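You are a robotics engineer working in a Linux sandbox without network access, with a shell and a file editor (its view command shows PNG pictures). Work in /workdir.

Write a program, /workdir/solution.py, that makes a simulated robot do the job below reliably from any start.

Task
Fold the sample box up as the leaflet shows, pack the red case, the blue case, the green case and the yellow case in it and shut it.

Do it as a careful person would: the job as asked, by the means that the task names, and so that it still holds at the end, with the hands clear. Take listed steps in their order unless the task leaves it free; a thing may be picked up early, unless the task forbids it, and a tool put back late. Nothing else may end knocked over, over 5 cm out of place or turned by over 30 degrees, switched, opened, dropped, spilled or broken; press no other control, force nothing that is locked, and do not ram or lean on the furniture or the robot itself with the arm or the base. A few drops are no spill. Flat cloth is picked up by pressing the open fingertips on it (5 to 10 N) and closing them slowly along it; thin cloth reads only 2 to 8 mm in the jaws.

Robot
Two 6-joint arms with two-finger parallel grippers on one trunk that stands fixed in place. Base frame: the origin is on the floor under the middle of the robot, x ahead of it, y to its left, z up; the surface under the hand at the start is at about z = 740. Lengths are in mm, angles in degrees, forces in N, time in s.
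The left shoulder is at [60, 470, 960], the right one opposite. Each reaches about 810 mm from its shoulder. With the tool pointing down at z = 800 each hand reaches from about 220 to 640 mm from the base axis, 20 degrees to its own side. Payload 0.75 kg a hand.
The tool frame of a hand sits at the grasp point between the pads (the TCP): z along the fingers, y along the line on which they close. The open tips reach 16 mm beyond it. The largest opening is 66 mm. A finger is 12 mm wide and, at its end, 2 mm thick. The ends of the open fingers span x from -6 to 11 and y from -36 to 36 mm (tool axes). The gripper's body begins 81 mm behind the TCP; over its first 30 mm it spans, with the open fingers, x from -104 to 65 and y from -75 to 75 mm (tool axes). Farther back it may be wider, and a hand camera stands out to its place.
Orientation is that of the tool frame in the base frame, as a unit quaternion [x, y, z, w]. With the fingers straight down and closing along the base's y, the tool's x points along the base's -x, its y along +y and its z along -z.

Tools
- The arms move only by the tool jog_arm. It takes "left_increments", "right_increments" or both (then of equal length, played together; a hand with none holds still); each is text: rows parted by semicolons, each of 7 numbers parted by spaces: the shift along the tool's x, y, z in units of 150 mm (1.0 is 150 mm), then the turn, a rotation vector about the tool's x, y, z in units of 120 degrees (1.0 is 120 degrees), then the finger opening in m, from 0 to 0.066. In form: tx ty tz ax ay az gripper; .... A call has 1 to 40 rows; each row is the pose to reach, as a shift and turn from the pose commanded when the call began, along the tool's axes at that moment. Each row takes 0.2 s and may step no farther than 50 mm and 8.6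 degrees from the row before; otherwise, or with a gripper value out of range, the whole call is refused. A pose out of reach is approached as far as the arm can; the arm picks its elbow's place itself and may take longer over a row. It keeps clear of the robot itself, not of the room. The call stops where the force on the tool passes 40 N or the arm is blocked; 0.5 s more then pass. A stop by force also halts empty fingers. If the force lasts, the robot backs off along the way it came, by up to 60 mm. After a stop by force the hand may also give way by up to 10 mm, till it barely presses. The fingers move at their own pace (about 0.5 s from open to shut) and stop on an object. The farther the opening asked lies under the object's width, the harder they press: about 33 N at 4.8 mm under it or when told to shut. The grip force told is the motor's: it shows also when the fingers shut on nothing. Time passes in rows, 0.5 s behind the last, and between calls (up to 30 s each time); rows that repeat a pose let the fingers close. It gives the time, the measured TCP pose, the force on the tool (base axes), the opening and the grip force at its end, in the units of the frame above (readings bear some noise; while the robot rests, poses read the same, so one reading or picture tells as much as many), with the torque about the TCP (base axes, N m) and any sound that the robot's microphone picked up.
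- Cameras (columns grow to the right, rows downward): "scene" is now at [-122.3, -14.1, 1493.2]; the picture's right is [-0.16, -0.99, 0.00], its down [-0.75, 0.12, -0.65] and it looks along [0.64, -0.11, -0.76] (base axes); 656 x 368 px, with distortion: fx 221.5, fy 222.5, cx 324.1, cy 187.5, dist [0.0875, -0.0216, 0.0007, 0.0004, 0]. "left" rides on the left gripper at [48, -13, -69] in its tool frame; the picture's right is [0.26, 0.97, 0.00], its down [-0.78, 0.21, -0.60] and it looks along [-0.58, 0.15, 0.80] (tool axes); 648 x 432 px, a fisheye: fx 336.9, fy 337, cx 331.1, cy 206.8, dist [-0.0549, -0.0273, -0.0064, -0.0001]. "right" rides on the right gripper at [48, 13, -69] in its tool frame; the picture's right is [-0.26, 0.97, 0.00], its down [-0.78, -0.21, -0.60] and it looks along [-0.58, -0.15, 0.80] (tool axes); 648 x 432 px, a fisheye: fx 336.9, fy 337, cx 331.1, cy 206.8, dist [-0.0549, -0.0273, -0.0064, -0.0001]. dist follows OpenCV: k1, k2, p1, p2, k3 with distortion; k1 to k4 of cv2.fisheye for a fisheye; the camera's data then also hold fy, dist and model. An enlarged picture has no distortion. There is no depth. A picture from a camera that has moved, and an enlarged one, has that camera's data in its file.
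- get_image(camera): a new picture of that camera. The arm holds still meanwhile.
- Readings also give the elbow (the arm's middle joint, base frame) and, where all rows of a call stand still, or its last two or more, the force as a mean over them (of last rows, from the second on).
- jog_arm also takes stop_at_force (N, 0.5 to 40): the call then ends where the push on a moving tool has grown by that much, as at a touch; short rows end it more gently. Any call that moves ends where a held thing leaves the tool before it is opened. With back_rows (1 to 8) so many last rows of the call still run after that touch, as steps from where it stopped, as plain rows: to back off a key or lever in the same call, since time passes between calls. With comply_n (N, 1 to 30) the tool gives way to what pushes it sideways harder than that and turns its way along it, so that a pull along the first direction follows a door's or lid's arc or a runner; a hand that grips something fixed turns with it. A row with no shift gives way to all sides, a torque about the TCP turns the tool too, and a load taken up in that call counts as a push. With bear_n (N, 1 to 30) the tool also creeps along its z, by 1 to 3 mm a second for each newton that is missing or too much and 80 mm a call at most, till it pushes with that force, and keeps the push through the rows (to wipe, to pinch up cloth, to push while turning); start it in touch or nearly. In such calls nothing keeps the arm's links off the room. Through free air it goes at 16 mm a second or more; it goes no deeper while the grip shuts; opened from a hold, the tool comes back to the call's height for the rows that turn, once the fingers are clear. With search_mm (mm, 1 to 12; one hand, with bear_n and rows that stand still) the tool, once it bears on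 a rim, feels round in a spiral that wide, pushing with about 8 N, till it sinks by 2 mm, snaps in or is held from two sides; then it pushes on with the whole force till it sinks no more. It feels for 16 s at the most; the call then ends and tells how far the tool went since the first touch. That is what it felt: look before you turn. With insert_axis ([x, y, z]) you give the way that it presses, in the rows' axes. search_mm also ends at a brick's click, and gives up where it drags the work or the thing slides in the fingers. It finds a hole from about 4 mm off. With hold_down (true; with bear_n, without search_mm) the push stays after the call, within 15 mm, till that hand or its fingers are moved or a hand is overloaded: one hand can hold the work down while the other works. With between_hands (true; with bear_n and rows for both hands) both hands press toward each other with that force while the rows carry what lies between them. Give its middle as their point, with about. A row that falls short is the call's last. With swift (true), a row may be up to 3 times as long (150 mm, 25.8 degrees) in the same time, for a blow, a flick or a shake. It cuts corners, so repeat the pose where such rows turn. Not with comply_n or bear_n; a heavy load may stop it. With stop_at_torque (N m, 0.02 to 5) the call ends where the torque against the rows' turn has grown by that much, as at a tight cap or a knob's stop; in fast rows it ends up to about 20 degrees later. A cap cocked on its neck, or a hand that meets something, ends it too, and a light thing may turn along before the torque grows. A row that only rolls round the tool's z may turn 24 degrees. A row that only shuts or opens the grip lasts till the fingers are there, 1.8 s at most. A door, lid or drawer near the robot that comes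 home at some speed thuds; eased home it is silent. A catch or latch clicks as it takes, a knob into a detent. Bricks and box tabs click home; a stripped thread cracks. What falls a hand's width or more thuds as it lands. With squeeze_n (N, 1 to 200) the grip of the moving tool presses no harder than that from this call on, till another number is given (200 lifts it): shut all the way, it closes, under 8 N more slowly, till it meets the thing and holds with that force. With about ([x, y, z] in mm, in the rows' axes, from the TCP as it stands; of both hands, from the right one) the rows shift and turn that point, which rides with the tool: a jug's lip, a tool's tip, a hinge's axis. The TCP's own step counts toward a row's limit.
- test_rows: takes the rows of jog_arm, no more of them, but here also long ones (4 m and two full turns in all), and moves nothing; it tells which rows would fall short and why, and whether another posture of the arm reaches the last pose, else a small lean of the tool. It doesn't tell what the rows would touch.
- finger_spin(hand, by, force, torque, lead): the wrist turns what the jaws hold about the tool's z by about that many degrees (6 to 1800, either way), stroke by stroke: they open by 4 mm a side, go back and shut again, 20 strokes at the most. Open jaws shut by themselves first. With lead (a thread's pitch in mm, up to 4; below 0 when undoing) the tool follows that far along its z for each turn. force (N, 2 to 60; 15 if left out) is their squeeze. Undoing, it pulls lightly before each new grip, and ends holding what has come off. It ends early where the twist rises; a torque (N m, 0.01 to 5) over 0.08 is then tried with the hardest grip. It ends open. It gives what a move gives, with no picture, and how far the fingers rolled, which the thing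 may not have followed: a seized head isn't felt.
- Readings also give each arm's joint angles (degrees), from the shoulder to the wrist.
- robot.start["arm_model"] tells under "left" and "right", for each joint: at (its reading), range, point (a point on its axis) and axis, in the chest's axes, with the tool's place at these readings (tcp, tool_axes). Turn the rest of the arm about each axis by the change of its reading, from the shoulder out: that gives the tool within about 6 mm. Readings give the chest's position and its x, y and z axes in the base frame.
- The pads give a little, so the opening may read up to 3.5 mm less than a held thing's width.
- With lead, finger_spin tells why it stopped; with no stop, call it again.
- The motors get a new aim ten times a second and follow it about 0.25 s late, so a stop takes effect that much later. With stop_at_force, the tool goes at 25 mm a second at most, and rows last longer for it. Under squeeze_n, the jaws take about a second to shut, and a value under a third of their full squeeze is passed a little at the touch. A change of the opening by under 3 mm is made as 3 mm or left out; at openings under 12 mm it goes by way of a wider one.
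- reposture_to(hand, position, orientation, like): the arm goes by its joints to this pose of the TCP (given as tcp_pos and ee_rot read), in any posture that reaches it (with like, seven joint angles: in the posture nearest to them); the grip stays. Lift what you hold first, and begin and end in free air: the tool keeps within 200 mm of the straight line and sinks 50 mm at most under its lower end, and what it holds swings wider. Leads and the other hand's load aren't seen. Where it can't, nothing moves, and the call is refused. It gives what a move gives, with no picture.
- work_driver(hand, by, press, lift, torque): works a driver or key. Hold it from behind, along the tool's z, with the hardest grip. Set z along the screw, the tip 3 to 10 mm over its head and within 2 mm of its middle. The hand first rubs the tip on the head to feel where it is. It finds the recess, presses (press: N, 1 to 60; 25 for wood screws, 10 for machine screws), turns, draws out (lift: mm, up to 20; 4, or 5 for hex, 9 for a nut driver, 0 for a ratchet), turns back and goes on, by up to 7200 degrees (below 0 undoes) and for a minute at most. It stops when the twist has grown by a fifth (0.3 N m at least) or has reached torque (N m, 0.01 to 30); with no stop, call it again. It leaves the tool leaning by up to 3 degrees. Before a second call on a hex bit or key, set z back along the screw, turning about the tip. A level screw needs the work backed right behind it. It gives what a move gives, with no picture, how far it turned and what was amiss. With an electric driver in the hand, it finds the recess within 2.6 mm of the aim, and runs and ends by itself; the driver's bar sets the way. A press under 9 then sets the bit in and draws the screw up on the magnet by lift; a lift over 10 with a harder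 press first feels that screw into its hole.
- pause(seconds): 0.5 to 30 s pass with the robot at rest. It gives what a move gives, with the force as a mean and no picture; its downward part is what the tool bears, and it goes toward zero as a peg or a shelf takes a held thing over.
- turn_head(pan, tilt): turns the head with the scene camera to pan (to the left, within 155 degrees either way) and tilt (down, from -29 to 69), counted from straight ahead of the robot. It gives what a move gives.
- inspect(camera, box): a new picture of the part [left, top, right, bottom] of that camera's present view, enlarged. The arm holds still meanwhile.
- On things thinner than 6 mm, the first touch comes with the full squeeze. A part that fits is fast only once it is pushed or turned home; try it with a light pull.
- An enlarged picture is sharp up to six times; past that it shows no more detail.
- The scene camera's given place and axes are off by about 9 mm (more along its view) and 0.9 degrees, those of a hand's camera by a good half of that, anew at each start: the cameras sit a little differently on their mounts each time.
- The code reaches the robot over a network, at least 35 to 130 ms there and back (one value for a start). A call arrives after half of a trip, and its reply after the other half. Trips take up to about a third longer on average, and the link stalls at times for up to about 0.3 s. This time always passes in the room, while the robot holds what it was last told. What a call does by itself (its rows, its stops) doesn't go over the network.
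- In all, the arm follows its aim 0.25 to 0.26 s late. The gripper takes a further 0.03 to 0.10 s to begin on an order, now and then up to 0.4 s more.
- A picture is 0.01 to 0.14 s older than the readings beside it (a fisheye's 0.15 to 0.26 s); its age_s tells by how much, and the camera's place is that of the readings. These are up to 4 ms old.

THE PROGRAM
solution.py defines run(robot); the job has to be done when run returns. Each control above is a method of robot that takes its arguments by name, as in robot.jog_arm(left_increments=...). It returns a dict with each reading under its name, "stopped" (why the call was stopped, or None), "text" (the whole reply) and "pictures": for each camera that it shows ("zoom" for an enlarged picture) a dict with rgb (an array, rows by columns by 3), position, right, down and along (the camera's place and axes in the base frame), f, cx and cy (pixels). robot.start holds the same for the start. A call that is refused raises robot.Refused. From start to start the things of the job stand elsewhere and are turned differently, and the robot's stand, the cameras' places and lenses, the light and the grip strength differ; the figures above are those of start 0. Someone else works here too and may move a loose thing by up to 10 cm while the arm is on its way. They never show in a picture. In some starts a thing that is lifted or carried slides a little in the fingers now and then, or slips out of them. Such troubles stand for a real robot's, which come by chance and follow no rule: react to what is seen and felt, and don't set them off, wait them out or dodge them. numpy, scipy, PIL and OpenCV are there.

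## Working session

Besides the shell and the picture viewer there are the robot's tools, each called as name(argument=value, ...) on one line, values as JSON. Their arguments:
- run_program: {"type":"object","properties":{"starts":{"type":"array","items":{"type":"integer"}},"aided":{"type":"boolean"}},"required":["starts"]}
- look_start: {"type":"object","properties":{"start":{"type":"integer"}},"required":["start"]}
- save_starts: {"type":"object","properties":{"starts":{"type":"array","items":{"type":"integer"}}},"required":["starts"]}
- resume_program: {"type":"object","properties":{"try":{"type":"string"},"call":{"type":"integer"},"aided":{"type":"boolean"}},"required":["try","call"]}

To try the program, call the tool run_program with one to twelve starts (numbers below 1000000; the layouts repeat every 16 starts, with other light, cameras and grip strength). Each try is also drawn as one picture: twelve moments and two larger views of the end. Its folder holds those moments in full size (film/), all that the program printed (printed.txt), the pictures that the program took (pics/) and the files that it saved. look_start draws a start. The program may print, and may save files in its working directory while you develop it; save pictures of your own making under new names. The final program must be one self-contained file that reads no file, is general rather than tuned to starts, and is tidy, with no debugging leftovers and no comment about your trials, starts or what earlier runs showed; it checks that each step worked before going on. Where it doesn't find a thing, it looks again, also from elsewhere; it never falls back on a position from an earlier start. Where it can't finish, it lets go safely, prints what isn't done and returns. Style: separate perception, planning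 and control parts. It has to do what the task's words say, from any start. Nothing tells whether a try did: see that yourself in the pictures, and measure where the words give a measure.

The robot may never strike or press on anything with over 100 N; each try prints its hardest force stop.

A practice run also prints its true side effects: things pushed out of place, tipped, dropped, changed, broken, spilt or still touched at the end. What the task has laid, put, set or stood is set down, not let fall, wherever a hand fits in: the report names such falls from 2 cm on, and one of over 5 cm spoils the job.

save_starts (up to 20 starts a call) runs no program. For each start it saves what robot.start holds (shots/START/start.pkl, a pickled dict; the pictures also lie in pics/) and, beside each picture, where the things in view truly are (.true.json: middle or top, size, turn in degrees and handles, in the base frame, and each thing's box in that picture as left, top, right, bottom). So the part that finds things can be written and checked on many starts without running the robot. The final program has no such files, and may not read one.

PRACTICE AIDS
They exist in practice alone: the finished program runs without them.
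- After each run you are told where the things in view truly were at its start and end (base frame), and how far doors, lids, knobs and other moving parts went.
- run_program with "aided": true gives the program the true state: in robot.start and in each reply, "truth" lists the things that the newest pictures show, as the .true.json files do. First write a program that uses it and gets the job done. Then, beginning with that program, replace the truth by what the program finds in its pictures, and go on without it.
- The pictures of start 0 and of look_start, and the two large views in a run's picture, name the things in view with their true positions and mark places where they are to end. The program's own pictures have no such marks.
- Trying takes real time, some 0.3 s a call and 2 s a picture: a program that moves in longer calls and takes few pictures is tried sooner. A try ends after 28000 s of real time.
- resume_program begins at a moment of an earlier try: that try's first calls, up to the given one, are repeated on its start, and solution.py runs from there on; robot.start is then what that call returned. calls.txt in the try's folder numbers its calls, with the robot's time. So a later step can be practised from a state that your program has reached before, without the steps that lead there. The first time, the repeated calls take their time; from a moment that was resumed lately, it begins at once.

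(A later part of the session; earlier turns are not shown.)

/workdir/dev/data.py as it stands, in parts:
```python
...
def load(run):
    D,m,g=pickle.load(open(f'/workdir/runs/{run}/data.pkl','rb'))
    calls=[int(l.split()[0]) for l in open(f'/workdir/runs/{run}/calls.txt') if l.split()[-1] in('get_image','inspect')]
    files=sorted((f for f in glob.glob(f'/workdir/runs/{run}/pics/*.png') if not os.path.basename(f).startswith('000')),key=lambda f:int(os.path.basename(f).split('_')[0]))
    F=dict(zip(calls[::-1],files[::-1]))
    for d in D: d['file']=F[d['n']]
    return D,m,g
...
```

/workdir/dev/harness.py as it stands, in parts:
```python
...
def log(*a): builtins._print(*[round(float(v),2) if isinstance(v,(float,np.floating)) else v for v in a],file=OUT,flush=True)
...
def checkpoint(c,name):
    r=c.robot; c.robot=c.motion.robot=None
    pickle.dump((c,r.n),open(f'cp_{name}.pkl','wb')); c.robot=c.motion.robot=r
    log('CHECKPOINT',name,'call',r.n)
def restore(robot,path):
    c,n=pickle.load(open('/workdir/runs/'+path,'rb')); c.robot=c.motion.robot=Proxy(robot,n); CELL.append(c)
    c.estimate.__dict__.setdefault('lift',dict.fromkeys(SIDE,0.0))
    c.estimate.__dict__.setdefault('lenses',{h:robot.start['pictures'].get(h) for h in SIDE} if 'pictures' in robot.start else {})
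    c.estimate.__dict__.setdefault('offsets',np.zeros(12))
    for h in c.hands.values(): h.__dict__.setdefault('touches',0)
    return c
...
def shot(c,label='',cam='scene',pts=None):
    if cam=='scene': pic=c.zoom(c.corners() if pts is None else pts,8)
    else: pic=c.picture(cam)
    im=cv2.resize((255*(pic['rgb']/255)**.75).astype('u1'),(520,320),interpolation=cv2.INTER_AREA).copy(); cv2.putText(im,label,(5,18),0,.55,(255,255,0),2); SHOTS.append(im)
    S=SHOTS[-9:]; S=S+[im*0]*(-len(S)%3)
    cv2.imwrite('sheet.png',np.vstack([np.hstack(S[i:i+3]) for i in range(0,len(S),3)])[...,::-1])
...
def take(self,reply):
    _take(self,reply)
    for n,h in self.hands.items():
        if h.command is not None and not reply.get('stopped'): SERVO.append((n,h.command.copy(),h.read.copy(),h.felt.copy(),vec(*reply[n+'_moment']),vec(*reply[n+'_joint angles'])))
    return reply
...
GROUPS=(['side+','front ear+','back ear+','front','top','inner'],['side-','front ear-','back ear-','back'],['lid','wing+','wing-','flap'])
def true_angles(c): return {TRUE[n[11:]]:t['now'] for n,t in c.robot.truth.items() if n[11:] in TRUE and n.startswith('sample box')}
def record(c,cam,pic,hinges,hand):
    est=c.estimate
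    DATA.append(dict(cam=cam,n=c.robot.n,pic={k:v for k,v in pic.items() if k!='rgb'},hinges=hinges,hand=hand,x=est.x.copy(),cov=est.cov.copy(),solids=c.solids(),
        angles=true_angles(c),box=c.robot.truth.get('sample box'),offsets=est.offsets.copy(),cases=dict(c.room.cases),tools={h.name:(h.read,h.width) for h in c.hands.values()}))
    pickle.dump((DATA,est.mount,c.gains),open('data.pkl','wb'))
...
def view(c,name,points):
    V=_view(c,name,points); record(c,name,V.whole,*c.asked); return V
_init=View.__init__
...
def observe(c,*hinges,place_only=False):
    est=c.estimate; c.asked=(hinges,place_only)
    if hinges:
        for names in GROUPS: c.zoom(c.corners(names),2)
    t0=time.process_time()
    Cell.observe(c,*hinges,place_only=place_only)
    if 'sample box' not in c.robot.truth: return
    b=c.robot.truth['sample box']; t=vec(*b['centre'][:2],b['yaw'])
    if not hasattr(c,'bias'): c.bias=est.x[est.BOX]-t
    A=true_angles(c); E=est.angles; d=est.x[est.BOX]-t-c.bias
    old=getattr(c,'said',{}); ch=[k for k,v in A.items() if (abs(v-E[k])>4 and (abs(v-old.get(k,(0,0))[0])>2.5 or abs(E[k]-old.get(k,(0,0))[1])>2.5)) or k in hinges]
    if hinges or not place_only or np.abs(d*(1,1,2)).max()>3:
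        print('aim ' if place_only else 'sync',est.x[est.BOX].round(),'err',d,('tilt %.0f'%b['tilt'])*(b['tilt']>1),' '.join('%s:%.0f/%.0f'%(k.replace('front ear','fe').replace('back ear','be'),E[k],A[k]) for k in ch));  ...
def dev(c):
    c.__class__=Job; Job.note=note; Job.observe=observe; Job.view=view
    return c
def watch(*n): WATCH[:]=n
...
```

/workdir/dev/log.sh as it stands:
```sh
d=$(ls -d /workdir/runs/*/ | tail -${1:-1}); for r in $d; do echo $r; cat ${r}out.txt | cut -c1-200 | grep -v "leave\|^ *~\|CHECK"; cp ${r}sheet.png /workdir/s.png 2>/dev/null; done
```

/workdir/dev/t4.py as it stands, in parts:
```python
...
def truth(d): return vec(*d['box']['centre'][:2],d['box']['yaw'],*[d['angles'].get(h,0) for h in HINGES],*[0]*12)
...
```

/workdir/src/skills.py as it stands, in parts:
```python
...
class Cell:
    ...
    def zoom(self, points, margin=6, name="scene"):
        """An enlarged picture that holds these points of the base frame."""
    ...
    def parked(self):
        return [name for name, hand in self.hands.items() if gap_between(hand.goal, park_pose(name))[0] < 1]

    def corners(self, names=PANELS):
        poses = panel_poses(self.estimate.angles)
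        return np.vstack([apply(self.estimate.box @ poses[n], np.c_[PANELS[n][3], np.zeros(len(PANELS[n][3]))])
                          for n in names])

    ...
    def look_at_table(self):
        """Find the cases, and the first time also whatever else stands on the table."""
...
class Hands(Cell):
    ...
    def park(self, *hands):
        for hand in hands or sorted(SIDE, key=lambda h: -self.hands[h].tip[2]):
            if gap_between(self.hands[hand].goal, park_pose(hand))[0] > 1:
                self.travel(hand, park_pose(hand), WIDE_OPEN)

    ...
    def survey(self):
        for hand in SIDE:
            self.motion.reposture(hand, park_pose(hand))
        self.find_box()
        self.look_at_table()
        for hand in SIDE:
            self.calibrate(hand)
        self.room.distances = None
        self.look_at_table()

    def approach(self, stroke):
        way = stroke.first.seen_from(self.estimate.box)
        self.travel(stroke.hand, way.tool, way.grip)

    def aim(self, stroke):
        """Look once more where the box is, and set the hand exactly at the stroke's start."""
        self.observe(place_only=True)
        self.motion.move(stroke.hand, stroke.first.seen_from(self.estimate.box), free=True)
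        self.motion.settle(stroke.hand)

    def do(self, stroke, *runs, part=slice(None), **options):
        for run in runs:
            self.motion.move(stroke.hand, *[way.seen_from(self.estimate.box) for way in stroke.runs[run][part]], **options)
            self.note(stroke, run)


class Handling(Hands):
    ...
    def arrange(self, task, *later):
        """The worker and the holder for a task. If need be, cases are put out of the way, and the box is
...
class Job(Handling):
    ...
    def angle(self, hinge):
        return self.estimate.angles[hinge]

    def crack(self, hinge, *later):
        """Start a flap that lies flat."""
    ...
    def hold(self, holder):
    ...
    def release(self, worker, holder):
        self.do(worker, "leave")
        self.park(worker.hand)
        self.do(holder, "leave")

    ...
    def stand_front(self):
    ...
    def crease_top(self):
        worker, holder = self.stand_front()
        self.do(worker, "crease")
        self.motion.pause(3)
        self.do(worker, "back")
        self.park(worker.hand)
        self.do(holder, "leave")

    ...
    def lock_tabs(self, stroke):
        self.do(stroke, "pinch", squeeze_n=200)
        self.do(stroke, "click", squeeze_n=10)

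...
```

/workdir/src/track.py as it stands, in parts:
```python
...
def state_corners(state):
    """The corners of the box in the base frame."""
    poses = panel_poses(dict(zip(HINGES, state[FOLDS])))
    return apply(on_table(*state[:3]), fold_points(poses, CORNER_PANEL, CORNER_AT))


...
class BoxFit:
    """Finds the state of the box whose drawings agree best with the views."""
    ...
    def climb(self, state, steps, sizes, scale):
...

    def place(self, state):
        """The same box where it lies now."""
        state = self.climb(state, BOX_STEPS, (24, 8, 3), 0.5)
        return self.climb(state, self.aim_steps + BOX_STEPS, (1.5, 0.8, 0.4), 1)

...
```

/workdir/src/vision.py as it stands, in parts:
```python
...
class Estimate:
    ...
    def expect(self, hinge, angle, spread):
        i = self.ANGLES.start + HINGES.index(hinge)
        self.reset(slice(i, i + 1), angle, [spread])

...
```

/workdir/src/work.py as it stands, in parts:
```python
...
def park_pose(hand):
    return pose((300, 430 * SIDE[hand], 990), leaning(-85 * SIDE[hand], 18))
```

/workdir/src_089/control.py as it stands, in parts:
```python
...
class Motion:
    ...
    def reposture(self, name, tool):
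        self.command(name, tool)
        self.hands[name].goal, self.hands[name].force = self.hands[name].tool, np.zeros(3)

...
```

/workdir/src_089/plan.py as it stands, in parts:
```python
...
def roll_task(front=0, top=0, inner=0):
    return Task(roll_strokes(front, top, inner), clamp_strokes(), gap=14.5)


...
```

```bash
cd /workdir; for r in 086_start0 086_start3 086_start5 086_start6 089_start1 089_start6 089_start9 089_start14 090_start2 090_start7; do echo; echo $r; sed -n '/^== front t/,/^== red/p' runs/$r/out.txt | grep -A7 -m1 " roll tip" | grep -v "held thing" | grep -v "leave" | cut -c1-150; done; grep CHECK runs/090_start[45]/out.txt
```

```text
086_start0
   r roll tip [-11.6  -2.2  16.8] off [-1.4 -2.2  3.1] F [ 3.8 -4.   7.5] w 26.4 3.4  
   r swing tip [-3.3 -1.  17.3] off [-1.1 -1.   3.1] F [-1.  -0.   0.6] w 8.4 24.7  
   r pinch tip [-3.7 -1.2 17.4] off [ 0.5 -1.2  1.4] F [-1.3  1.7 -0.7] w 8.4 24.0  
   r click tip [-3.1 -0.6 16.2] off [ 1.1 -0.6  6.2] F [ 2.2 -3.2 29.2] w 8.4 24.7  
sync [342. -17.  12.] tilt 0 front:89 top:80 inner:99 side+:92 fe+:90 fe-:90
   r press tip [ -1.4 -72.8  47.6] off [-1.4 -0.7 -0.3] F [ 1.9 -0.8 21.8] w 20.0 0.4  

086_start3
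   r roll tip [-12.8  -0.7  16.3] off [-2.7 -0.7  2.5] F [ 4.7 -1.2  7.4] w 27.5 3.7  
   r swing tip [-5.9 -0.5 16. ] off [-3.6 -0.5  1.7] F [-3.5 -0.3 -0.8] w 12.6 22.1  
   r pinch tip [-4.3 -0.3 15.9] off [-0.1 -0.3 -0.1] F [-1.2  2.1 -1.5] w 8.8 11.7  
   r click tip [-3.8  0.1 13.9] off [0.4 0.1 3.9] F [ 1.5 -2.4 33.2] w 8.5 26.9 click, click 
sync [335. -52.   2.] tilt 0 front:89 top:81 inner:98 side+:92 fe+:90 side-:89 fe-:90
   r press tip [ -2.4 -72.9  46.9] off [-2.4 -0.8 -1. ] F [ 1.6  0.9 27.7] w 19.7 0.0  

086_start5
   r roll tip [-12.7   1.1  15.9] off [-2.5  1.1  2.1] F [ 4.2 -3.   8.6] w 27.0 2.9  
   r swing tip [-6.4  1.  16.9] off [-4.1  1.   2.6] F [-2.5  2.6  0.8] w 11.7 23.0  
   r pinch tip [-4.8  1.3 17.2] off [-0.6  1.3  1.2] F [-2.1  4.4 -0.6] w 8.1 33.2  
   r click tip [-4.9  1.4 16.7] off [-0.7  1.4  6.7] F [ 1.5 -2.5 30.1] w 8.1 33.1  
sync [345. -59.  11.] tilt 0 front:90 top:70 inner:107 side+:92 fe+:90 side-:88 fe-:90
   r press tip [ -2.1 -75.4  46. ] off [-2.1 -3.3 -1.9] F [-2.  -0.8 24.8] w 20.1 0.1  

086_start6
   r roll tip [-13.5  -0.3  17.3] off [-3.3 -0.3  3.6] F [ 2.  -2.1  6.6] w 27.3 2.4  
   r swing tip [-4.8  0.3 17.9] off [-2.6  0.3  3.6] F [-2.7  1.8  1.4] w 8.7 20.4  
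   r pinch tip [-5.   0.4 18. ] off [-0.8  0.4  2. ] F [-1.6  1.8  0.7] w 8.3 32.8  
   r click tip [-5.1  0.4 17.1] off [-0.9  0.4  7.1] F [ 1.4 -1.6 29.2] w 8.3 32.8  
sync [354. -46.   9.] tilt 0 front:90 top:76 inner:102 side+:92 fe+:90 side-:88 fe-:90
   r press tip [ -3.  -72.4  47. ] off [-3.  -0.3 -0.9] F [-0.8 -0.6 28.8] w 19.7 0.1 click, click 

089_start1
   r roll tip [-12.2  -0.4  15.7] off [-2.  -0.4  1.9] F [ 5.6 -1.5  7.7] w 27.6 2.6  
   r swing tip [-8.1 -0.3 15.1] off [-3.3 -0.3  0.8] F [-4.1  0.8 -2.7] w 19.2 22.7  
   r pinch tip [-4.5  0.1 16.2] off [-0.3  0.1  0.2] F [-4.7  1.7 -1.8] w 8.0 33.1  
   r click tip [-3.8 -1.2  6.8] off [ 0.4 -1.2 -5.2] F [-4.9  2.3 11.4] w 9.0 9.2 click, click 
sync [378.  -0. -16.] tilt 0 front:89 top:81 inner:98 fe+:90 side-:92 fe-:90 be-:81
   r press tip [  0.2 -72.6  47.1] off [ 0.2 -0.5 -0.8] F [-0.4  0.8 26.1] w 18.8 0.1  

089_start6
   r roll tip [-14.5  -1.2  14.6] off [-4.3 -1.2  0.9] F [ 2.7 -2.2  5.6] w 28.3 4.5  
   r swing tip [-9.6 -0.3 14.6] off [-4.7 -0.3  0.3] F [-4.1  1.8 -3.2] w 20.4 26.5  
   r pinch tip [-5.  -0.5 15.8] off [-0.8 -0.5 -0.2] F [-3.1  1.9 -2.5] w 8.3 30.5  
   r click tip [-4.6 -0.5  8.7] off [-0.4 -0.5 -3.3] F [-5.3  1.3 11. ] w 9.1 9.3 click, click 
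sync [368. -51.   6.] tilt 0 front:89 top:81 inner:98 side+:92 fe+:90 side-:89 fe-:90
   r press tip [ -0.7 -72.6  47.5] off [-0.7 -0.5 -0.4] F [-0.1  0.9 26. ] w 19.5 0.1  

089_start9
   r roll tip [-15.9   1.8  34. ] off [-5.7  1.8 20.2] F [ 14.7 -10.6  29.2] w 33.1 19.1  
   r swing tip [-14.1   1.5  34.1] off [-9.3  1.5 19.8] F [-0.2 -3.1 14.3] w 31.6 26.7  
   r pinch tip [-8.8  2.3 35.7] off [-4.6  2.3 19.7] F [ 5.5 -4.2 16.5] w 19.1 32.8  
   r click tip [-3.6 -3.9  0.9] off [  0.6  -3.9 -11.1] F [-4.5  2.7  5.3] w 14.0 8.6  
sync [340. -18.   2.] tilt 0 front:52 top:50 inner:55 side-:78

089_start14
   r roll tip [-11.9  -1.6  16.2] off [-1.7 -1.6  2.5] F [ 4.9 -3.3  8.4] w 27.5 4.1  
   r swing tip [-7.8 -0.2 21.8] off [-3.  -0.2  7.5] F [-4.6  1.7 -0.4] w 18.4 23.4  
   r pinch tip [-2.6 -1.4 20.3] off [ 1.6 -1.4  4.3] F [-3.7  3.  -3.3] w 8.4 24.4  
   r click tip [-2.  -1.4 16.3] off [ 2.2 -1.4  4.3] F [ 1.6  0.5 18.5] w 8.4 23.8  
sync [375.   9.   1.] tilt 0 front:90 top:70 inner:107 side+:91 fe+:90 fe-:90

090_start2
   r roll tip [-13.    1.2  17.3] off [-2.8  1.2  3.6] F [ 5.1 -4.7  7.9] w 27.5 3.9  
   r swing tip [-9.6  1.4 16.2] off [-4.7  1.4  2. ] F [-3.4  2.2 -2.5] w 20.0 27.1  
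   r pinch tip [-4.5  1.8 17.9] off [-0.3  1.8  1.9] F [-2.8  3.5 -1.3] w 8.2 25.9  
   r click tip [-4.1  1.2  7.8] off [ 0.1  1.2 -4.2] F [-0.7  1.5 14.7] w 9.2 10.2 click, click 
sync [373. -16.  15.] err [ 0.2 -0.2 -0.1]  fe-:83/90 front:92/89 top:88/82 inner:91/97 fe+:83/90
   r press tip [ -0.8 -71.1  47.3] off [-0.8  1.  -0.6] F [ 0.1  0.3 24.6] w 20.8 0.0  

090_start7
   r roll tip [-12.4   1.3  16.7] off [-2.2  1.3  3. ] F [ 4.1 -1.6  6.7] w 27.0 3.2  
   r swing tip [-9.8  1.4 15.8] off [-5.   1.4  1.5] F [-1.6  2.2 -2. ] w 21.1 30.1  
   r pinch tip [-5.   1.9 17.6] off [-0.8  1.9  1.6] F [-1.8  2.9 -1.5] w 8.4 24.4  
   r click tip [-4.8  1.7 17. ] off [-0.6  1.7  5. ] F [ 2.6 -0.7 22.6] w 8.4 24.4  
sync [344. -40.   4.] err [-0.3  0.4  0.3]  front:90/90 top:84/77 inner:95/102 fe+:82/90
   r press tip [ -0.6 -73.4  47.2] off [-0.6 -1.3 -0.7] F [ 1.3  0.7 21.7] w 21.6 0.1 click, click 
runs/090_start4/out.txt:CHECKPOINT survey call 29
runs/090_start4/out.txt:CHECKPOINT side+ call 114
runs/090_start4/out.txt:CHECKPOINT side- call 206
runs/090_start4/out.txt:CHECKPOINT back_ear+ call 320
runs/090_start4/out.txt:CHECKPOINT back_ear- call 350
runs/090_start4/out.txt:CHECKPOINT front_ear+ call 374
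runs/090_start4/out.txt:CHECKPOINT front_ear- call 397
runs/090_start4/out.txt:CHECKPOINT end call 742
runs/090_start5/out.txt:CHECKPOINT survey call 29
runs/090_start5/out.txt:CHECKPOINT side+ call 77
runs/090_start5/out.txt:CHECKPOINT side- call 122
runs/090_start5/out.txt:CHECKPOINT back_ear+ call 189
runs/090_start5/out.txt:CHECKPOINT back_ear- call 243
runs/090_start5/out.txt:CHECKPOINT front_ear+ call 273
runs/090_start5/out.txt:CHECKPOINT front_ear- call 295
runs/090_start5/out.txt:CHECKPOINT end call 613
```

```bash
cd /workdir; grep -E "^(sync|aim|==|   STOP|   slid)" runs/090_start4/out.txt | head -30| cut -c1-150; sed -n '/^== front ear+/,/^== front ear-/p' runs/090_start2/out.txt | cut -c1-160
```

```text
== side+ t 53.7
sync [329. -94.   1.] err [-1.   3.8 -0.3]  side+:-0/0
aim  [329. -94.   1.] err [-0.6  3.8 -0.3]  
sync [329. -94.   0.] err [ 0.4  3.8 -0.6]  side+:0/1
aim  [329. -94.   0.] err [ 0.2  3.8 -0.8]  
sync [327. -93.  -0.] err [-0.   4.2 -0.4]  side+:18/18
aim  [327. -93.  -0.] err [-0.   4.2 -0.4]  
aim  [327. -94.  -0.] err [ 0.4  3.8 -0.6]  
sync [324. -94.  -1.] err [-1.4  2.8 -1.2]  side+:81/82
== side- t 188.8
aim  [326. -93.  -1.] err [ 0.   3.2 -1. ]  
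aim  [327. -93.  -1.] err [ 0.8  3.6 -1.2]  
   slid to [415.8 -90.3  -1.3] for [417.5 -95. ] -1.04 2 hands
sync [402. -95.  -2.] err [ 0.1  2.5 -1. ]  
sync [403. -93.  -2.] err [ 0.1  2.4 -0.7]  side-:8/7
sync [403. -92.  -2.] err [ 0.1  2.9 -0.9]  side-:23/24
sync [403. -92.  -3.] err [ 0.3  3.5 -0.8]  side-:80/81
== back ear+ t 350.7
sync [403. -92.  -3.] err [ 0.3  3.5 -0.8]  
aim  [403. -92.  -3.] err [ 0.   3.1 -1. ]  
aim  [403. -92.  -3.] err [ 0.3  3.5 -0.8]  
   slid to [370.3 -20.5   8.6] for [367.5 -20. ] 8.23 2 hands
sync [384. -29.   6.] err [ 1.   3.1 -0.3]  
aim  [384. -29.   6.] err [ 1.4  3.1 -0.3]  
   slid to [355.9  -2.1   0.2] for [355.  -5.] 0.23 2 hands
sync [370. -16.   3.] err [ 2.4  3.6 -0.7]  
aim  [370. -16.   3.] err [ 2.   3.6 -0.7]  
aim  [369. -16.   3.] err [ 1.3  3.6 -0.9]  
sync [369. -18.   3.] err [ 1.3  3.4 -0.9]  be+:93/92
== back ear- t 523.5
== front ear+ t 454.7
   r press tip [ -3.7 -32.5   1.8] off [-3.7 -2.5 -1. ] F [-5.1 -2.9 15.9] w 0.0 0.0  
   l press tip [ -0.2 191.    2.9] off [-0.2  1.   0.1] F [ 0.9  2.6 17.1] w 0.0 0.0  
   STOP stopped in row 5 (left hand): the force on the tool passed its limit at 40 N (the readings are from after the stop); the commanded pose is now the measu
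sync [374. -20.  14.] err [-0.5 -0.5  0.3]  fe+:-1/-1
   l press tip [ -0.4 103.3   2.7] off [-0.4  3.3 -0.1] F [-3.   5.6 24. ] w 0.5 0.1  
   r fold tip [-36.6  -1.6  29.4] off [-0.1 -1.6 -0.3] F [ 2.9 -0.2  3.9] w 4.8 0.4  
   r leave tip [ 6.1 55.8 44.7] off [ 1.3  0.8 -2.1] F [ 0.4 -1.1 -0.6] w 15.8 0.0  
   l leave tip [ 0.6 98.6 19.1] off [ 0.6 -1.4  1.3] F [-0.6  0.4 -1.3] w 0.5 0.1  
sync [376. -20.  14.] err [ 1.  -0.1  0.3]  fe+:82/82
CHECKPOINT front_ear+ call 295
== front ear- t 552.8
```

```bash
cd /workdir; ls -la runs/090_start4/*.pkl | head -4; cd dev; python - <<'E'
from data import *
D,m,g=load('090_start4')
for d in D[:14]: print(d['n'],d['cam'],d['x'][42:45],d['box']['centre'],d['box']['yaw'],d['hand'],d['offsets'])
c,n=pickle.load(open('/workdir/runs/090_start4/cp_survey.pkl','rb')); print(c.motion.reply.keys(), c.motion.reply['pictures'].keys()); print(c.estimate.x[30:45])
E
head -20 ../runs/090_start4/out.txt
```

```text
-rw-r--r-- 1 agent agent 2692262 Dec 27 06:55 runs/090_start4/cp_back_ear+.pkl
-rw-r--r-- 1 agent agent 2692129 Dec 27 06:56 runs/090_start4/cp_back_ear-.pkl
-rw-r--r-- 1 agent agent 2692427 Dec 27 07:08 runs/090_start4/cp_end.pkl
-rw-r--r-- 1 agent agent 2692173 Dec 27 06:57 runs/090_start4/cp_front_ear+.pkl
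31 scene [328.5 -93.9   1. ] [324.0, -94.0, 741.0] 1.0 True [0. 0. 0. 0. 0. 0. 0. 0. 0. 0. 0. 0.]
32 left [328.5 -93.9   1. ] [324.0, -94.0, 741.0] 1.0 True [0. 0. 0. 0. 0. 0. 0. 0. 0. 0. 0. 0.]
45 scene [328.8 -97.5   1.1] [325.0, -94.0, 741.0] 1.0 False [0.  0.  0.  0.2 0.  0.  0.  0.  0.  0.  0.  0. ]
46 left [328.8 -97.5   1.1] [325.0, -94.0, 741.0] 1.0 False [0.  0.  0.  0.2 0.  0.  0.  0.  0.  0.  0.  0. ]
47 right [328.8 -97.5   1.1] [325.0, -94.0, 741.0] 1.0 False [0.  0.  0.  0.2 0.  0.  0.  0.  0.  0.  0.  0. ]
50 scene [328.8 -93.7   0.8] [325.0, -94.0, 741.0] 1.0 True [ 0.   0.   1.4  0.5  0.3  0.4  0.   0.  -2.2  0.  -0.3  0.1]
51 left [328.8 -93.7   0.8] [325.0, -94.0, 741.0] 1.0 True [ 0.   0.   1.4  0.5  0.3  0.4  0.   0.  -2.2  0.  -0.3  0.1]
61 scene [329.2 -93.7   0.8] [324.0, -94.0, 742.0] 1.0 False [ 0.   0.   1.4  0.5  0.3  0.4  0.   0.  -2.2  0.  -0.3  0.1]
62 left [329.2 -93.7   0.8] [324.0, -94.0, 742.0] 1.0 False [ 0.   0.   1.4  0.5  0.3  0.4  0.   0.  -2.2  0.  -0.3  0.1]
63 right [329.2 -93.7   0.8] [324.0, -94.0, 742.0] 1.0 False [ 0.   0.   1.4  0.5  0.3  0.4  0.   0.  -2.2  0.  -0.3  0.1]
66 scene [329.2 -93.7   0.5] [324.0, -94.0, 742.0] 1.0 True [ 0.   0.   2.8  0.5  0.3  0.5  0.   0.  -2.2 -0.  -0.3  0. ]
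67 left [329.2 -93.7   0.5] [324.0, -94.0, 742.0] 1.0 True [ 0.   0.   2.8  0.5  0.3  0.5  0.   0.  -2.2 -0.  -0.3  0. ]
80 scene [328.9 -93.7   0.3] [322.0, -94.0, 742.0] 0.0 False [ 0.   0.   2.8  0.5  0.3  0.5  0.   0.  -2.2 -0.  -0.3  0. ]
81 left [328.9 -93.7   0.3] [322.0, -94.0, 742.0] 0.0 False [ 0.   0.   2.8  0.5  0.3  0.5  0.   0.  -2.2 -0.  -0.3  0. ]
dict_keys(['stopped', 'text', 'time_s', 'left_tcp_pos', 'left_ee_rot', 'left_contact_force', 'left_moment', 'left_grip_width', 'left_grasp_force', 'left_joint angles', 'left_elbow', 'right_tcp_pos', 'right_ee_rot', 'right_contact_force', 'right_moment', 'right_grip_width', 'right_grasp_force', 'right_joint angles', 'right_elbow', "right joints allow a turn about the tool's z of", 'chest position', 'chest axes', 'head pan, tilt', 'truth', 'pictures']) dict_keys([])
[  2.6  -4.4  12.7   0.2  -0.4  -0.6   0.    0.    0.    0.    0.    0.  328.5 -93.9   1. ]
blank [328. -96.   0.] 0.8 [302, 52]
fingers 51 0.13
left 1 79 94 [0. 0. 0. 0. 0. 0.] [320.  -87.7   0.8]
left 2 195 234 [0. 0. 0. 0. 0. 0.] [326.5 -92.4   0.3]
left 3 155 182 [0. 0. 0. 0. 0. 0.] [324.5 -92.8   0.7]
left 4 201 235 [0. 0. 0. 0. 0. 0.] [324.6 -92.8   0.7]
fingers 56 0.1
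right 1 170 178 [0. 0. 0. 0. 0. 0.] [327.9 -92.4   0.9]
right 2 98 108 [0. 0. 0. 0. 0. 0.] [328.6 -92.7   1. ]
right 3 108 116 [0. 0. 0. 0. 0. 0.] [329.1 -93.7   1. ]
right 4 141 160 [0. 0. 0. 0. 0. 0.] [328.5 -93.9   1. ]
CHECKPOINT survey call 29
== side+ t 53.7
   r press tip [18.5 -1.3  0.4] off [ 1.9 -1.3  0.4] F [ 2.9  1.7 21.5] w 54.9 5.2  
   r tilt tip [ 3.3 -1.5  8.6] off [-6.6 -1.5 -7.2] F [-4.3 -2.3 23. ] w 25.2 0.1  
   r leave tip [19.2 -0.2 14.5] off [ 0.1 -0.2 -0.9] F [-0.8 -1.1  0.3] w 66.0 0.0  
sync [329. -94.   1.] err [-1.   3.8 -0.3]  side+:-0/0
aim  [329. -94.   1.] err [-0.6  3.8 -0.3]  
   r press tip [19.  -2.6 -0.7] off [ 2.4 -2.6 -0.8] F [ 1.   0.7 22.8] w 54.1 3.8  
   r tilt tip [ 4.9 -2.8  9.4] off [-5.  -2.8 -6.4] F [-5.2 -2.7 24.8] w 28.1 0.0  
```

```bash
cd /workdir; python - <<'E'
p='src/track.py'; s=open(p).read()
s=s.replace('''    def place(self, state):''','''    def aim(self, state):
        """The same state, with the hands' cameras set so that they show the box where it is."""
        state = self.climb(state, self.aim_steps, (6, 3, 1.5), 0.5)
        return self.climb(state, self.aim_steps + self.range_steps, (1.5, 0.8, 0.4), 1)

    def place(self, state):''')
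open(p,'w').write(s)
p='src/skills.py'; s=open(p).read()
s=s.replace('''        self.room.distances = None
        self.look_at_table()
''','''        self.room.distances = None
        self.look_at_table()
        state = self.estimate.state
        self.estimate.state = BoxFit([self.view(hand, state_corners(state)) for hand in SIDE], state).aim(state)
''')
open(p,'w').write(s)
p='dev/harness.py'; s=open(p).read()
s=s.replace('''    pickle.dump((c,r.n),open(f'cp_{name}.pkl','wb')); c.robot=c.motion.robot=r
    log('CHECKPOINT',name,'call',r.n)''','''    for p in [getattr(c,'overview',None),*c.estimate.lenses.values()]:
        if p: p['rgb']=np.zeros((*p['rgb'].shape[:2],0),'u1')
    pickle.dump((c,r.n),open(f'cp_{name}.pkl','wb')); c.robot=c.motion.robot=r
    if not name.isdigit(): log('CHECKPOINT',name,'call',r.n)''')
s=s.replace("record(c,name,V.whole,*c.asked)","record(c,name,V.whole,*getattr(c,'asked',((),False)))")
s=s.replace("print('aim ' if place_only else 'sync',","print('aim ' if place_only else 'sync',c.robot.n,")
s=s.replace("def dev(c):","    if len(c.parked())==2: checkpoint(c,str(c.robot.n))\ndef dev(c):")
open(p,'w').write(s)
E
cat > solution.py <<'E'
import sys; sys.path.insert(0,'/workdir/dev')
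from harness import *
@guarded
def run(robot):
    c=dev(restore(robot,'090_start4/cp_front_ear-.pkl'))
    H=["front", "top", "inner"]
    c.crack("top", roll_task()); c.park(); c.observe(*H)
    c.crease_top(); c.park(); c.observe(*H)
    for k in range(2):
        w,h=c.stand_front()
        watch('front','top','inner','side+','side-','front ear+','front ear-')
        for run in ('roll','swing'):
            for i in range(len(w.runs[run])):
                c.do(w,run,part=slice(i,i+1))
                if i%2==0: shot(c,run+str(i),h.hand)
        c.lock_tabs(w); watch(); c.release(w,h); c.park(); c.observe(*H)
        if c.angle('front')>80: break
E
```

```text
(no output)
```

resume_program(try="090_start4", call=397, aided=true)

```text
start 4: the program ran to its end; ended at 892 s after 121 calls; force stops 0; side effects: none; picture: runs/091_start4/film.png
truly, at the start (base frame, mm): sample box middle [324.0, -94.0, 741.0], turned 1.0 degrees; red case middle [441.0, -327.0, 749.0], turned -116.0 degrees; sample box inside top [324.0, -93.0, 743.0], turned 1.0 degrees; blue case middle [300.0, -313.0, 749.0], turned -54.0 degrees; green case middle [313.0, 262.0, 749.0], turned 141.0 degrees; yellow case middle [575.0, 270.0, 749.0], turned 176.0 degrees; sample box front wall middle [327.0, -194.0, 741.0], turned to -0.0 degrees (shut 90.0, open 0.0); sample box wall top middle [328.0, -219.0, 741.0], turned to -0.0 degrees (shut 90.0, open 0.0); sample box inner wall middle [328.0, -245.0, 741.0], turned to 0.0 degrees (shut 90.0, open 0.0); sample box right front ear middle [441.0, -193.0, 741.0], turned to -0.0 degrees (shut 90.0, open 0.0); sample box lid middle [319.0, 99.0, 741.0], turned to 0.0 degrees (shut 90.0, open 0.0); sample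 box right side middle [438.0, -91.0, 741.0], turned to 0.0 degrees (shut 90.0, open 0.0); sample box lid flap middle [317.0, 188.0, 741.0], turned to 0.0 degrees (shut 90.0, open 0.0); sample box right lid wing middle [423.0, 104.0, 741.0], turned to 0.0 degrees (shut 90.0, open 0.0); sample box left front ear middle [213.0, -199.0, 741.0], turned to -0.0 degrees (shut 90.0, open 0.0); sample box back wall middle [322.0, 5.0, 741.0], turned to -0.0 degrees (shut 90.0, open 0.0)
truly, at the end (base frame, mm): sample box middle [354.0, -10.0, 741.0], turned 4.0 degrees; red case middle [374.0, -463.0, 749.0], turned -180.0 degrees; sample box inside top [354.0, -8.0, 743.0], turned 4.0 degrees; blue case middle [300.0, -313.0, 749.0], turned -54.0 degrees; green case middle [369.0, 420.0, 749.0], turned -179.0 degrees; yellow case middle [575.0, 270.0, 749.0], turned 176.0 degrees; sample box lid flap middle [334.0, 273.0, 742.0], turned to 0.4 degrees (shut 90.0, open 0.0); sample box lid middle [341.0, 183.0, 742.0], turned to -0.0 degrees (shut 90.0, open 0.0); sample box left lid wing middle [236.0, 179.0, 742.0], turned to 0.4 degrees (shut 90.0, open 0.0); sample box right lid wing middle [444.0, 193.0, 742.0], turned to 0.4 degrees (shut 90.0, open 0.0); sample box wall top middle [359.0, -83.0, 787.0], turned to 80.5 degrees (shut 90.0, open 0.0); sample box front wall middle [359.0, -86.0, 764.0], turned to 89.4 degrees (shut 90.0, open 0.0); sample box back wall middle [347.0, 89.0, 742.0], turned to 0.0 degrees (shut 90.0, open 0.0); sample box inner wall middle [358.0, -79.0, 765.0], turned to 98.5 degrees (shut 90.0, open 0.0); sample box left back ear middle [282.0, 58.0, 764.0], turned to 91.2 degrees (shut 90.0, open 0.0); sample box right back ear middle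 [414.0, 69.0, 763.0], turned to 86.5 degrees (shut 90.0, open 0.0)
truly, parts that move: sample box front wall turns from 90 (shut) to 0 (open) degrees: -0 at the start, -0.2 to 90.2 on the way, 89.4 at the end; sample box wall top turns from 90 (shut) to 0 (open) degrees: -0 at the start, -0 to 98.2 on the way, 80.5 at the end; sample box inner wall turns from 90 (shut) to 0 (open) degrees: 0 at the start, -1.2 to 110.3 on the way, 98.5 at the end; sample box right front ear turns from 90 (shut) to 0 (open) degrees: -0 at the start, -10.2 to 138 on the way, 89.6 at the end; sample box lid turns from 90 (shut) to 0 (open) degrees: 0 at the start, -0.2 to 0.3 on the way, -0 at the end; sample box right side turns from 90 (shut) to 0 (open) degrees: 0 at the start, 0 to 139.3 on the way, 91.7 at the end; sample box lid flap turns from 90 (shut) to 0 (open) degrees: 0 at the start, 0 to 0.5 on the way, 0.4 at the end; sample box right lid wing turns from 90 (shut) to 0 (open) degrees: 0 at the start, 0 to 0.5 on the way, 0.4 at the end
```

```bash
cd /workdir; dev/log.sh
```

```text
/workdir/runs/091_start4/
aim  400 [368. -18.   3.] err [ 1.1  3.7 -1. ]  
   r press tip [21.4 -0.1 -1.5] off [ 1.2 -0.1 -1.5] F [ 3.2 -4.8 33. ] w 56.1 7.9  
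   r tilt tip [14.2  0.  17.7] off [0.6 0.  1.9] F [ 5.5 -4.2 29.3] w 52.7 5.9  
sync 416 [370. -16.   3.] err [ 1.3  3.5 -0.7]  inner:6/-1 top:6/10 front:-1/-0
   grip red right 40.0 [-1.4  3.  -0.7]
   put 40.0 [-2.4 -1.  -1.8] [0.2 0.1 1. ]
sync 434 [370. -16.   3.] err [ 1.3  3.5 -0.7]  
aim  437 [370. -16.   3.] err [ 1.3  3.5 -0.7]  
   l reach tip [9.  0.2 4.6] off [-1.   0.2 -1.6] F [0.9 0.9 0.5] w 35.7 0.1  
   l pinch tip [-1.1 -0.3  4.8] off [-1.  -0.3 -0.7] F [ 1.4 -1.8  0.2] w 2.2 14.1  
   l press tip [-0.7  0.3  3.6] off [-0.7  0.3  0.8] F [ 1.8 -4.  16.1] w 2.4 14.6  
aim  447 [370. -16.   4.] err [ 1.7  3.5 -0.5]  side+:78/92 be+:93/86
   r stand tip [-0.5  0.3 54.9] off [-0.8  0.3 -0.5] F [ 2.6 -1.3  1.2] w 35.9 0.0  
   r crease tip [-8.8 -0.5 38.5] off [-1.9 -0.5  1.3] F [-0.2  1.1 13.5] w 22.4 2.5  
   r back tip [40.6 -1.  54.9] off [-1.4 -1.  -0.4] F [-1.4  0.6 -1.7] w 40.0 0.0  
sync 464 [365. -13.   3.] err [ 2.5  3.5 -0.7]  inner:5/4 top:52/53 front:49/48 side-:80/91
aim  467 [364. -13.   3.] err [ 1.7  3.5 -0.9]  
   l reach tip [ 7.9 -0.3  7.4] off [-2.  -0.3  1.1] F [-0.4 -1.7 -0.1] w 36.4 0.1  
   l pinch tip [-1.7 -0.3  5.4] off [-1.7 -0.3  0. ] F [ 2.3 -2.8  0.9] w 2.0 28.6  
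   l press tip [-2.3  0.6  2.9] off [-2.2  0.6  0.1] F [ 2.2 -1.9 16.9] w 2.6 15.5  
   r stand tip [-11.6   0.3  43.9] off [-0.7  0.3 -2.3] F [ 1.5 -1.9  2.5] w 47.9 0.2  
   r roll tip [-16.9   0.4  33.9] off [-2.2  0.4 -0.1] F [ 2.2 -1.7  4.1] w 48.3 1.0  [88.5, 76.3, 13.3, 92.0, 86.2, 89.6, 102.8, [357.0, -12.0]]
   r roll tip [-14.9   0.3  26.4] off [-0.   0.3 -3.4] F [ 0.6 -0.4  4.7] w 42.8 0.3  [88.0, 93.6, 18.6, 91.7, 90.6, 89.5, 93.0, [357.0, -12.0]]
   r roll tip [-16.2  -0.2  24.8] off [-1.9 -0.2  0.4] F [0.7 0.1 6.2] w 37.2 0.8  [87.6, 98.2, 24.7, 91.7, 90.3, 89.5, 89.5, [357.0, -12.0]]
   ( stopped in row 5 (right hand): the held thing left the tool; the commanded pose is now the measured one )
   r roll tip [-16.   -1.6  18.4] off [-3.3 -1.6 -1.3] F [0.9 0.5 3.7] w 32.6 2.1  [88.0, 96.9, 41.2, 91.7, 90.2, 89.5, 89.5, [357.0, -11.0]]
   r roll tip [-13.5  -1.4  15. ] off [-3.3 -1.4  1.3] F [ 4.4 -2.9  6.5] w 27.5 3.6  [88.4, 97.9, 51.0, 91.7, 90.2, 89.6, 89.5, [357.0, -11.0]]
   ( stopped in row 5 (right hand): the held thing left the tool; the commanded pose is now the measured one )
   r swing tip [-12.9  -1.1  14.2] off [-2.8 -1.1  1.3] F [ 2.3 -1.6  3.9] w 27.0 2.2  [88.6, 97.7, 54.2, 91.7, 90.2, 89.6, 89.5, [357.0, -11.0]]
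   r swing tip [-11.1  -0.8  13.6] off [-3.8 -0.8 -0.3] F [ 2.3 -1.7  1.6] w 22.3 26.9  [89.9, 92.6, 65.7, 91.7, 89.5, 89.6, 89.6, [357.0, -11.0]]
   r swing tip [-8.6 -0.3 14.5] off [-3.8 -0.3  0.3] F [-1.7 -0.5  1. ] w 17.7 19.2  [90.2, 77.3, 88.7, 91.7, 88.7, 89.7, 89.8, [357.0, -11.0]]
   r pinch tip [-5.6 -0.4 14.9] off [-1.4 -0.4 -1.1] F [-2.8  1.5 -1.2] w 8.2 27.3  [90.0, 69.8, 110.3, 91.7, 88.3, 89.6, 89.6, [357.0, -11.0]]
   r click tip [-4.8 -1.6  5.9] off [-0.6 -1.6 -6.1] F [-3.4  3.2 11.1] w 9.0 10.2 click, click [89.6, 80.8, 99.6, 91.7, 88.7, 89.6, 89.6, [357.0, -11.0]]
sync 518 [360. -10.   3.] err [ 1.2  3.5 -0.9]  inner:92/98 top:87/80 fe-:84/90 front:90/89 fe+:83/90
```

```bash
cd /workdir/dev; python - <<'E'
from data import *
for r in ('090_start4','090_start5','089_start9'):
    D,m,g=load(r)
    print(r,[(d['n'],[round(d['angles'][k]) for k in ('front','top','inner','side+','side-','front ear+','front ear-')]) for d in D if d['cam']=='right' and 'top' in d['hinges']])
E
cat >> harness.py <<'E'
def adopt(robot,path,call):
    """an earlier checkpoint, brought up to a later moment at which both hands are parked"""
    c=dev(restore(robot,path)); c.robot.n=call; est=c.estimate
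    for h in SIDE: c.hands[h].take(robot.start); c.motion.reposture(h,park_pose(h))
    c.motion.run({h:[Way(park_pose(h),66)] for h in SIDE})
    for names in GROUPS: c.zoom(c.corners(names),2)
    c.zoom(c.corners(),2)
    for n,a in true_angles(c).items(): est.expect(n,a,0.05)
    b=c.robot.truth['sample box']; est.x[est.BOX]=vec(*b['centre'][:2],b['yaw'])+c.bias
    c.observe(); return c
E
cd ..; cat > solution.py <<'E'
import sys; sys.path.insert(0,'/workdir/dev')
from harness import *
@guarded
def run(robot):
    c=adopt(robot,'090_start4/cp_front_ear-.pkl',CALL)
    H=["front", "top", "inner"]
    sprung = [round(c.angle(hinge)) for hinge in H]
    w,h=c.arrange(roll_task(*sprung)); c.hold(h); c.approach(w); c.aim(w)
    watch('front','top','inner','side+','side-','front ear+','front ear-')
    for run in ('stand','roll'):
        for i in range(len(w.runs[run])):
            c.do(w,run,part=slice(i,i+1),squeeze_n=200)
            shot(c,run+str(i),h.hand)
E
```

```text
090_start4 [(415, [0, 11, -1, 78, 76, 80, 82]), (465, [48, 46, 6, 82, 88, 81, 82]), (501, [50, 57, 46, 82, 81, 81, 82]), (537, [52, 57, 42, 82, 81, 82, 82]), (572, [53, 57, 49, 82, 81, 82, 82]), (607, [53, 57, 49, 82, 81, 82, 82]), (641, [53, 56, 49, 82, 82, 82, 82]), (675, [53, 56, 49, 82, 81, 82, 82]), (709, [53, 52, 51, 82, 81, 82, 82]), (741, [90, 77, 102, 92, 89, 90, 90])]
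090_start5 [(310, [0, 4, 5, 75, 81, 81, 81]), (342, [47, 45, 26, 81, 83, 81, 82]), (379, [52, 54, 61, 85, 85, 84, 84]), (413, [52, 46, 65, 82, 83, 83, 82]), (448, [53, 45, 64, 82, 83, 81, 82]), (484, [53, 40, 66, 81, 83, 81, 82]), (515, [53, 41, 69, 82, 83, 82, 82]), (549, [53, 41, 69, 81, 83, 81, 82]), (579, [53, 41, 70, 82, 83, 82, 82]), (612, [53, 32, 71, 81, 83, 81, 82])]
089_start9 [(482, [0, 10, -1, 76, 73, 81, 83]), (508, [49, 53, 2, 81, 92, 81, 83]), (541, [52, 50, 55, 81, 78, 81, 83]), (574, [52, 51, 54, 81, 76, 81, 86]), (601, [53, 47, 56, 81, 75, 81, 84]), (629, [52, 46, 57, 81, 74, 81, 85]), (655, [52, 50, 55, 81, 75, 81, 87]), (682, [52, 47, 57, 81, 74, 81, 86]), (711, [53, 53, 46, 81, 73, 81, 84]), (740, [53, 53, 48, 81, 73, 81, 84])]
```

```bash
cd /workdir; sed -i 's/,CALL)/,573)/' solution.py; sed -n '570,576p' runs/090_start4/calls.txt
```

```text
570 1007.4 s inspect
571 1007.5 s inspect
572 1007.6 s inspect
573 1009.2 s inspect
574 1018.1 s jog_arm
575 1019.3 s jog_arm
576 1019.4 s inspect
```

resume_program(try="090_start4", call=573, aided=true)

```text
start 4: the program ran to its end; ended at 1055 s after 54 calls; force stops 2, the hardest at 41 N; side effects: flat box front is still touched; flat box inner is still touched; flat box left side is still touched; picture: runs/092_start4/film.png
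truly, at the start (base frame, mm): sample box middle [324.0, -94.0, 741.0], turned 1.0 degrees; red case middle [441.0, -327.0, 749.0], turned -116.0 degrees; sample box inside top [324.0, -93.0, 743.0], turned 1.0 degrees; blue case middle [300.0, -313.0, 749.0], turned -54.0 degrees; green case middle [313.0, 262.0, 749.0], turned 141.0 degrees; yellow case middle [575.0, 270.0, 749.0], turned 176.0 degrees; sample box front wall middle [327.0, -194.0, 741.0], turned to -0.0 degrees (shut 90.0, open 0.0); sample box wall top middle [328.0, -219.0, 741.0], turned to -0.0 degrees (shut 90.0, open 0.0); sample box inner wall middle [328.0, -245.0, 741.0], turned to 0.0 degrees (shut 90.0, open 0.0); sample box right front ear middle [441.0, -193.0, 741.0], turned to -0.0 degrees (shut 90.0, open 0.0); sample box lid middle [319.0, 99.0, 741.0], turned to 0.0 degrees (shut 90.0, open 0.0); sample box right side middle [438.0, -91.0, 741.0], turned to 0.0 degrees (shut 90.0, open 0.0); sample box lid flap middle [317.0, 188.0, 741.0], turned to 0.0 degrees (shut 90.0, open 0.0); sample box right lid wing middle [423.0, 104.0, 741.0], turned to 0.0 degrees (shut 90.0, open 0.0); sample box left front ear middle [213.0, -199.0, 741.0], turned to -0.0 degrees (shut 90.0, open 0.0); sample box back wall middle [322.0, 5.0, 741.0], turned to -0.0 degrees (shut 90.0, open 0.0)
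truly, at the end (base frame, mm): sample box middle [378.0, -2.0, 741.0], turned 4.0 degrees; red case middle [375.0, -461.0, 749.0], turned -90.0 degrees; sample box inside top [378.0, -1.0, 743.0], turned 4.0 degrees; blue case middle [300.0, -313.0, 749.0], turned -54.0 degrees; green case middle [369.0, 420.0, 749.0], turned -179.0 degrees; yellow case middle [575.0, 270.0, 749.0], turned 176.0 degrees; sample box wall top middle [383.0, -75.0, 789.0], turned to 37.8 degrees (shut 90.0, open 0.0); sample box inner wall middle [382.0, -52.0, 784.0], turned to 71.8 degrees (shut 90.0, open 0.0); sample box front wall middle [384.0, -78.0, 764.0], turned to 91.6 degrees (shut 90.0, open 0.0); sample box left back ear middle [307.0, 70.0, 763.0], turned to 81.3 degrees (shut 90.0, open 0.0); sample box left side middle [288.0, -9.0, 764.0], turned to 91.4 degrees (shut 90.0, open 0.0); sample box left front ear middle [317.0, -67.0, 763.0], turned to 117.3 degrees (shut 90.0, open 0.0); sample box back wall middle [371.0, 97.0, 741.0], turned to 0.2 degrees (shut 90.0, open 0.0); sample box right side middle [469.0, 4.0, 764.0], turned to 92.3 degrees (shut 90.0, open 0.0); sample box right back ear middle [438.0, 77.0, 763.0], turned to 85.6 degrees (shut 90.0, open 0.0); sample box left lid wing middle [261.0, 186.0, 742.0], turned to 0.3 degrees (shut 90.0, open 0.0)
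truly, parts that move: sample box front wall turns from 90 (shut) to 0 (open) degrees: -0 at the start, -0.2 to 91.6 on the way, 91.6 at the end; sample box wall top turns from 90 (shut) to 0 (open) degrees: -0 at the start, -0 to 97.8 on the way, 37.8 at the end; sample box inner wall turns from 90 (shut) to 0 (open) degrees: 0 at the start, -0.7 to 86 on the way, 71.8 at the end; sample box right front ear turns from 90 (shut) to 0 (open) degrees: -0 at the start, -0 to 122.1 on the way, 120.2 at the end; sample box lid turns from 90 (shut) to 0 (open) degrees: 0 at the start, -0.2 to 0.2 on the way, -0 at the end; sample box right side turns from 90 (shut) to 0 (open) degrees: 0 at the start, 0 to 92.3 on the way, 92.3 at the end; sample box lid flap turns from 90 (shut) to 0 (open) degrees: 0 at the start, 0 to 0.4 on the way, 0.4 at the end; sample box right lid wing turns from 90 (shut) to 0 (open) degrees: 0 at the start, 0 to 0.4 on the way, 0.3 at the end
```

```bash
cd /workdir; dev/log.sh
```

```text
/workdir/runs/092_start4/
sync 584 [382.  -3.   3.] err [ 2.6  5.  -0.2]  inner:53/49 fe-:88/82
aim  588 [382.  -4.   3.] err [ 2.2  4.6 -0.3]  
   l reach tip [10.2 -1.8  6.9] off [ 0.3 -1.8  0.6] F [-0.2 -0.2  1.4] w 36.0 0.0  
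   l pinch tip [-1.4  0.7  7.3] off [-1.4  0.7  1.9] F [ 0.8 -1.   1.1] w 2.2 14.7  
   l press tip [-2.2  0.8  5. ] off [-2.1  0.8  2.2] F [-0.8  3.1 16.4] w 2.4 15.5  
aim  598 [384.  -5.   3.] err [ 1.3  3.5 -0.5]  side-:80/92
   r stand tip [11.3 -2.  37.1] off [-2.3 -2.  -1.3] F [ 1.1 -1.7  3.5] w 35.0 0.8  [55.2, 59.0, 49.0, 81.9, 91.9, 84.5, 88.6, [378.0, -4.0]]
   r stand tip [ 5.  -1.6 39. ] off [-1.4 -1.6 -0.3] F [ 0.4 -1.  -0.2] w 35.0 0.0  [60.7, 59.0, 49.0, 82.1, 91.9, 91.1, 88.8, [378.0, -4.0]]
   r stand tip [-1.9 -1.1 39.7] off [-1.2 -1.1  1. ] F [2.  0.1 0.9] w 35.0 0.0  [67.5, 58.8, 48.9, 83.0, 91.9, 99.3, 88.9, [378.0, -4.0]]
   r stand tip [-9.  -0.7 37.6] off [-1.6 -0.7  0.3] F [ 1.9 -1.9  3.2] w 35.4 1.7  [77.4, 59.0, 49.3, 87.0, 91.9, 110.8, 89.3, [378.0, -4.0]]
   r stand tip [-14.6  -0.3  35.7] off [-1.  -0.3  0.9] F [ 4.5 -4.1  5.4] w 35.7 1.8  [85.5, 59.1, 49.5, 92.3, 91.9, 120.6, 89.5, [378.0, -4.0]]
   r roll tip [-17.    1.6  37. ] off [-2.7  1.6 12.6] F [ 9.9 -7.9 20.4] w 35.9 2.4  [88.0, 52.8, 55.5, 92.3, 91.9, 121.5, 89.6, [378.0, -3.0]]
   r roll tip [-19.    2.   38.6] off [-6.4  2.  18.9] F [11.1 -9.5 25.7] w 34.7 7.3  [90.9, 43.9, 64.1, 92.3, 91.6, 122.1, 99.3, [378.0, -3.0]]
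   r roll tip [-20.1   2.6  39.5] off [-9.9  2.6 25.8] F [ 12.8 -11.   28.6] w 33.7 16.6  [91.6, 37.7, 71.7, 92.3, 91.4, 120.3, 117.3, [378.0, -2.0]]
```

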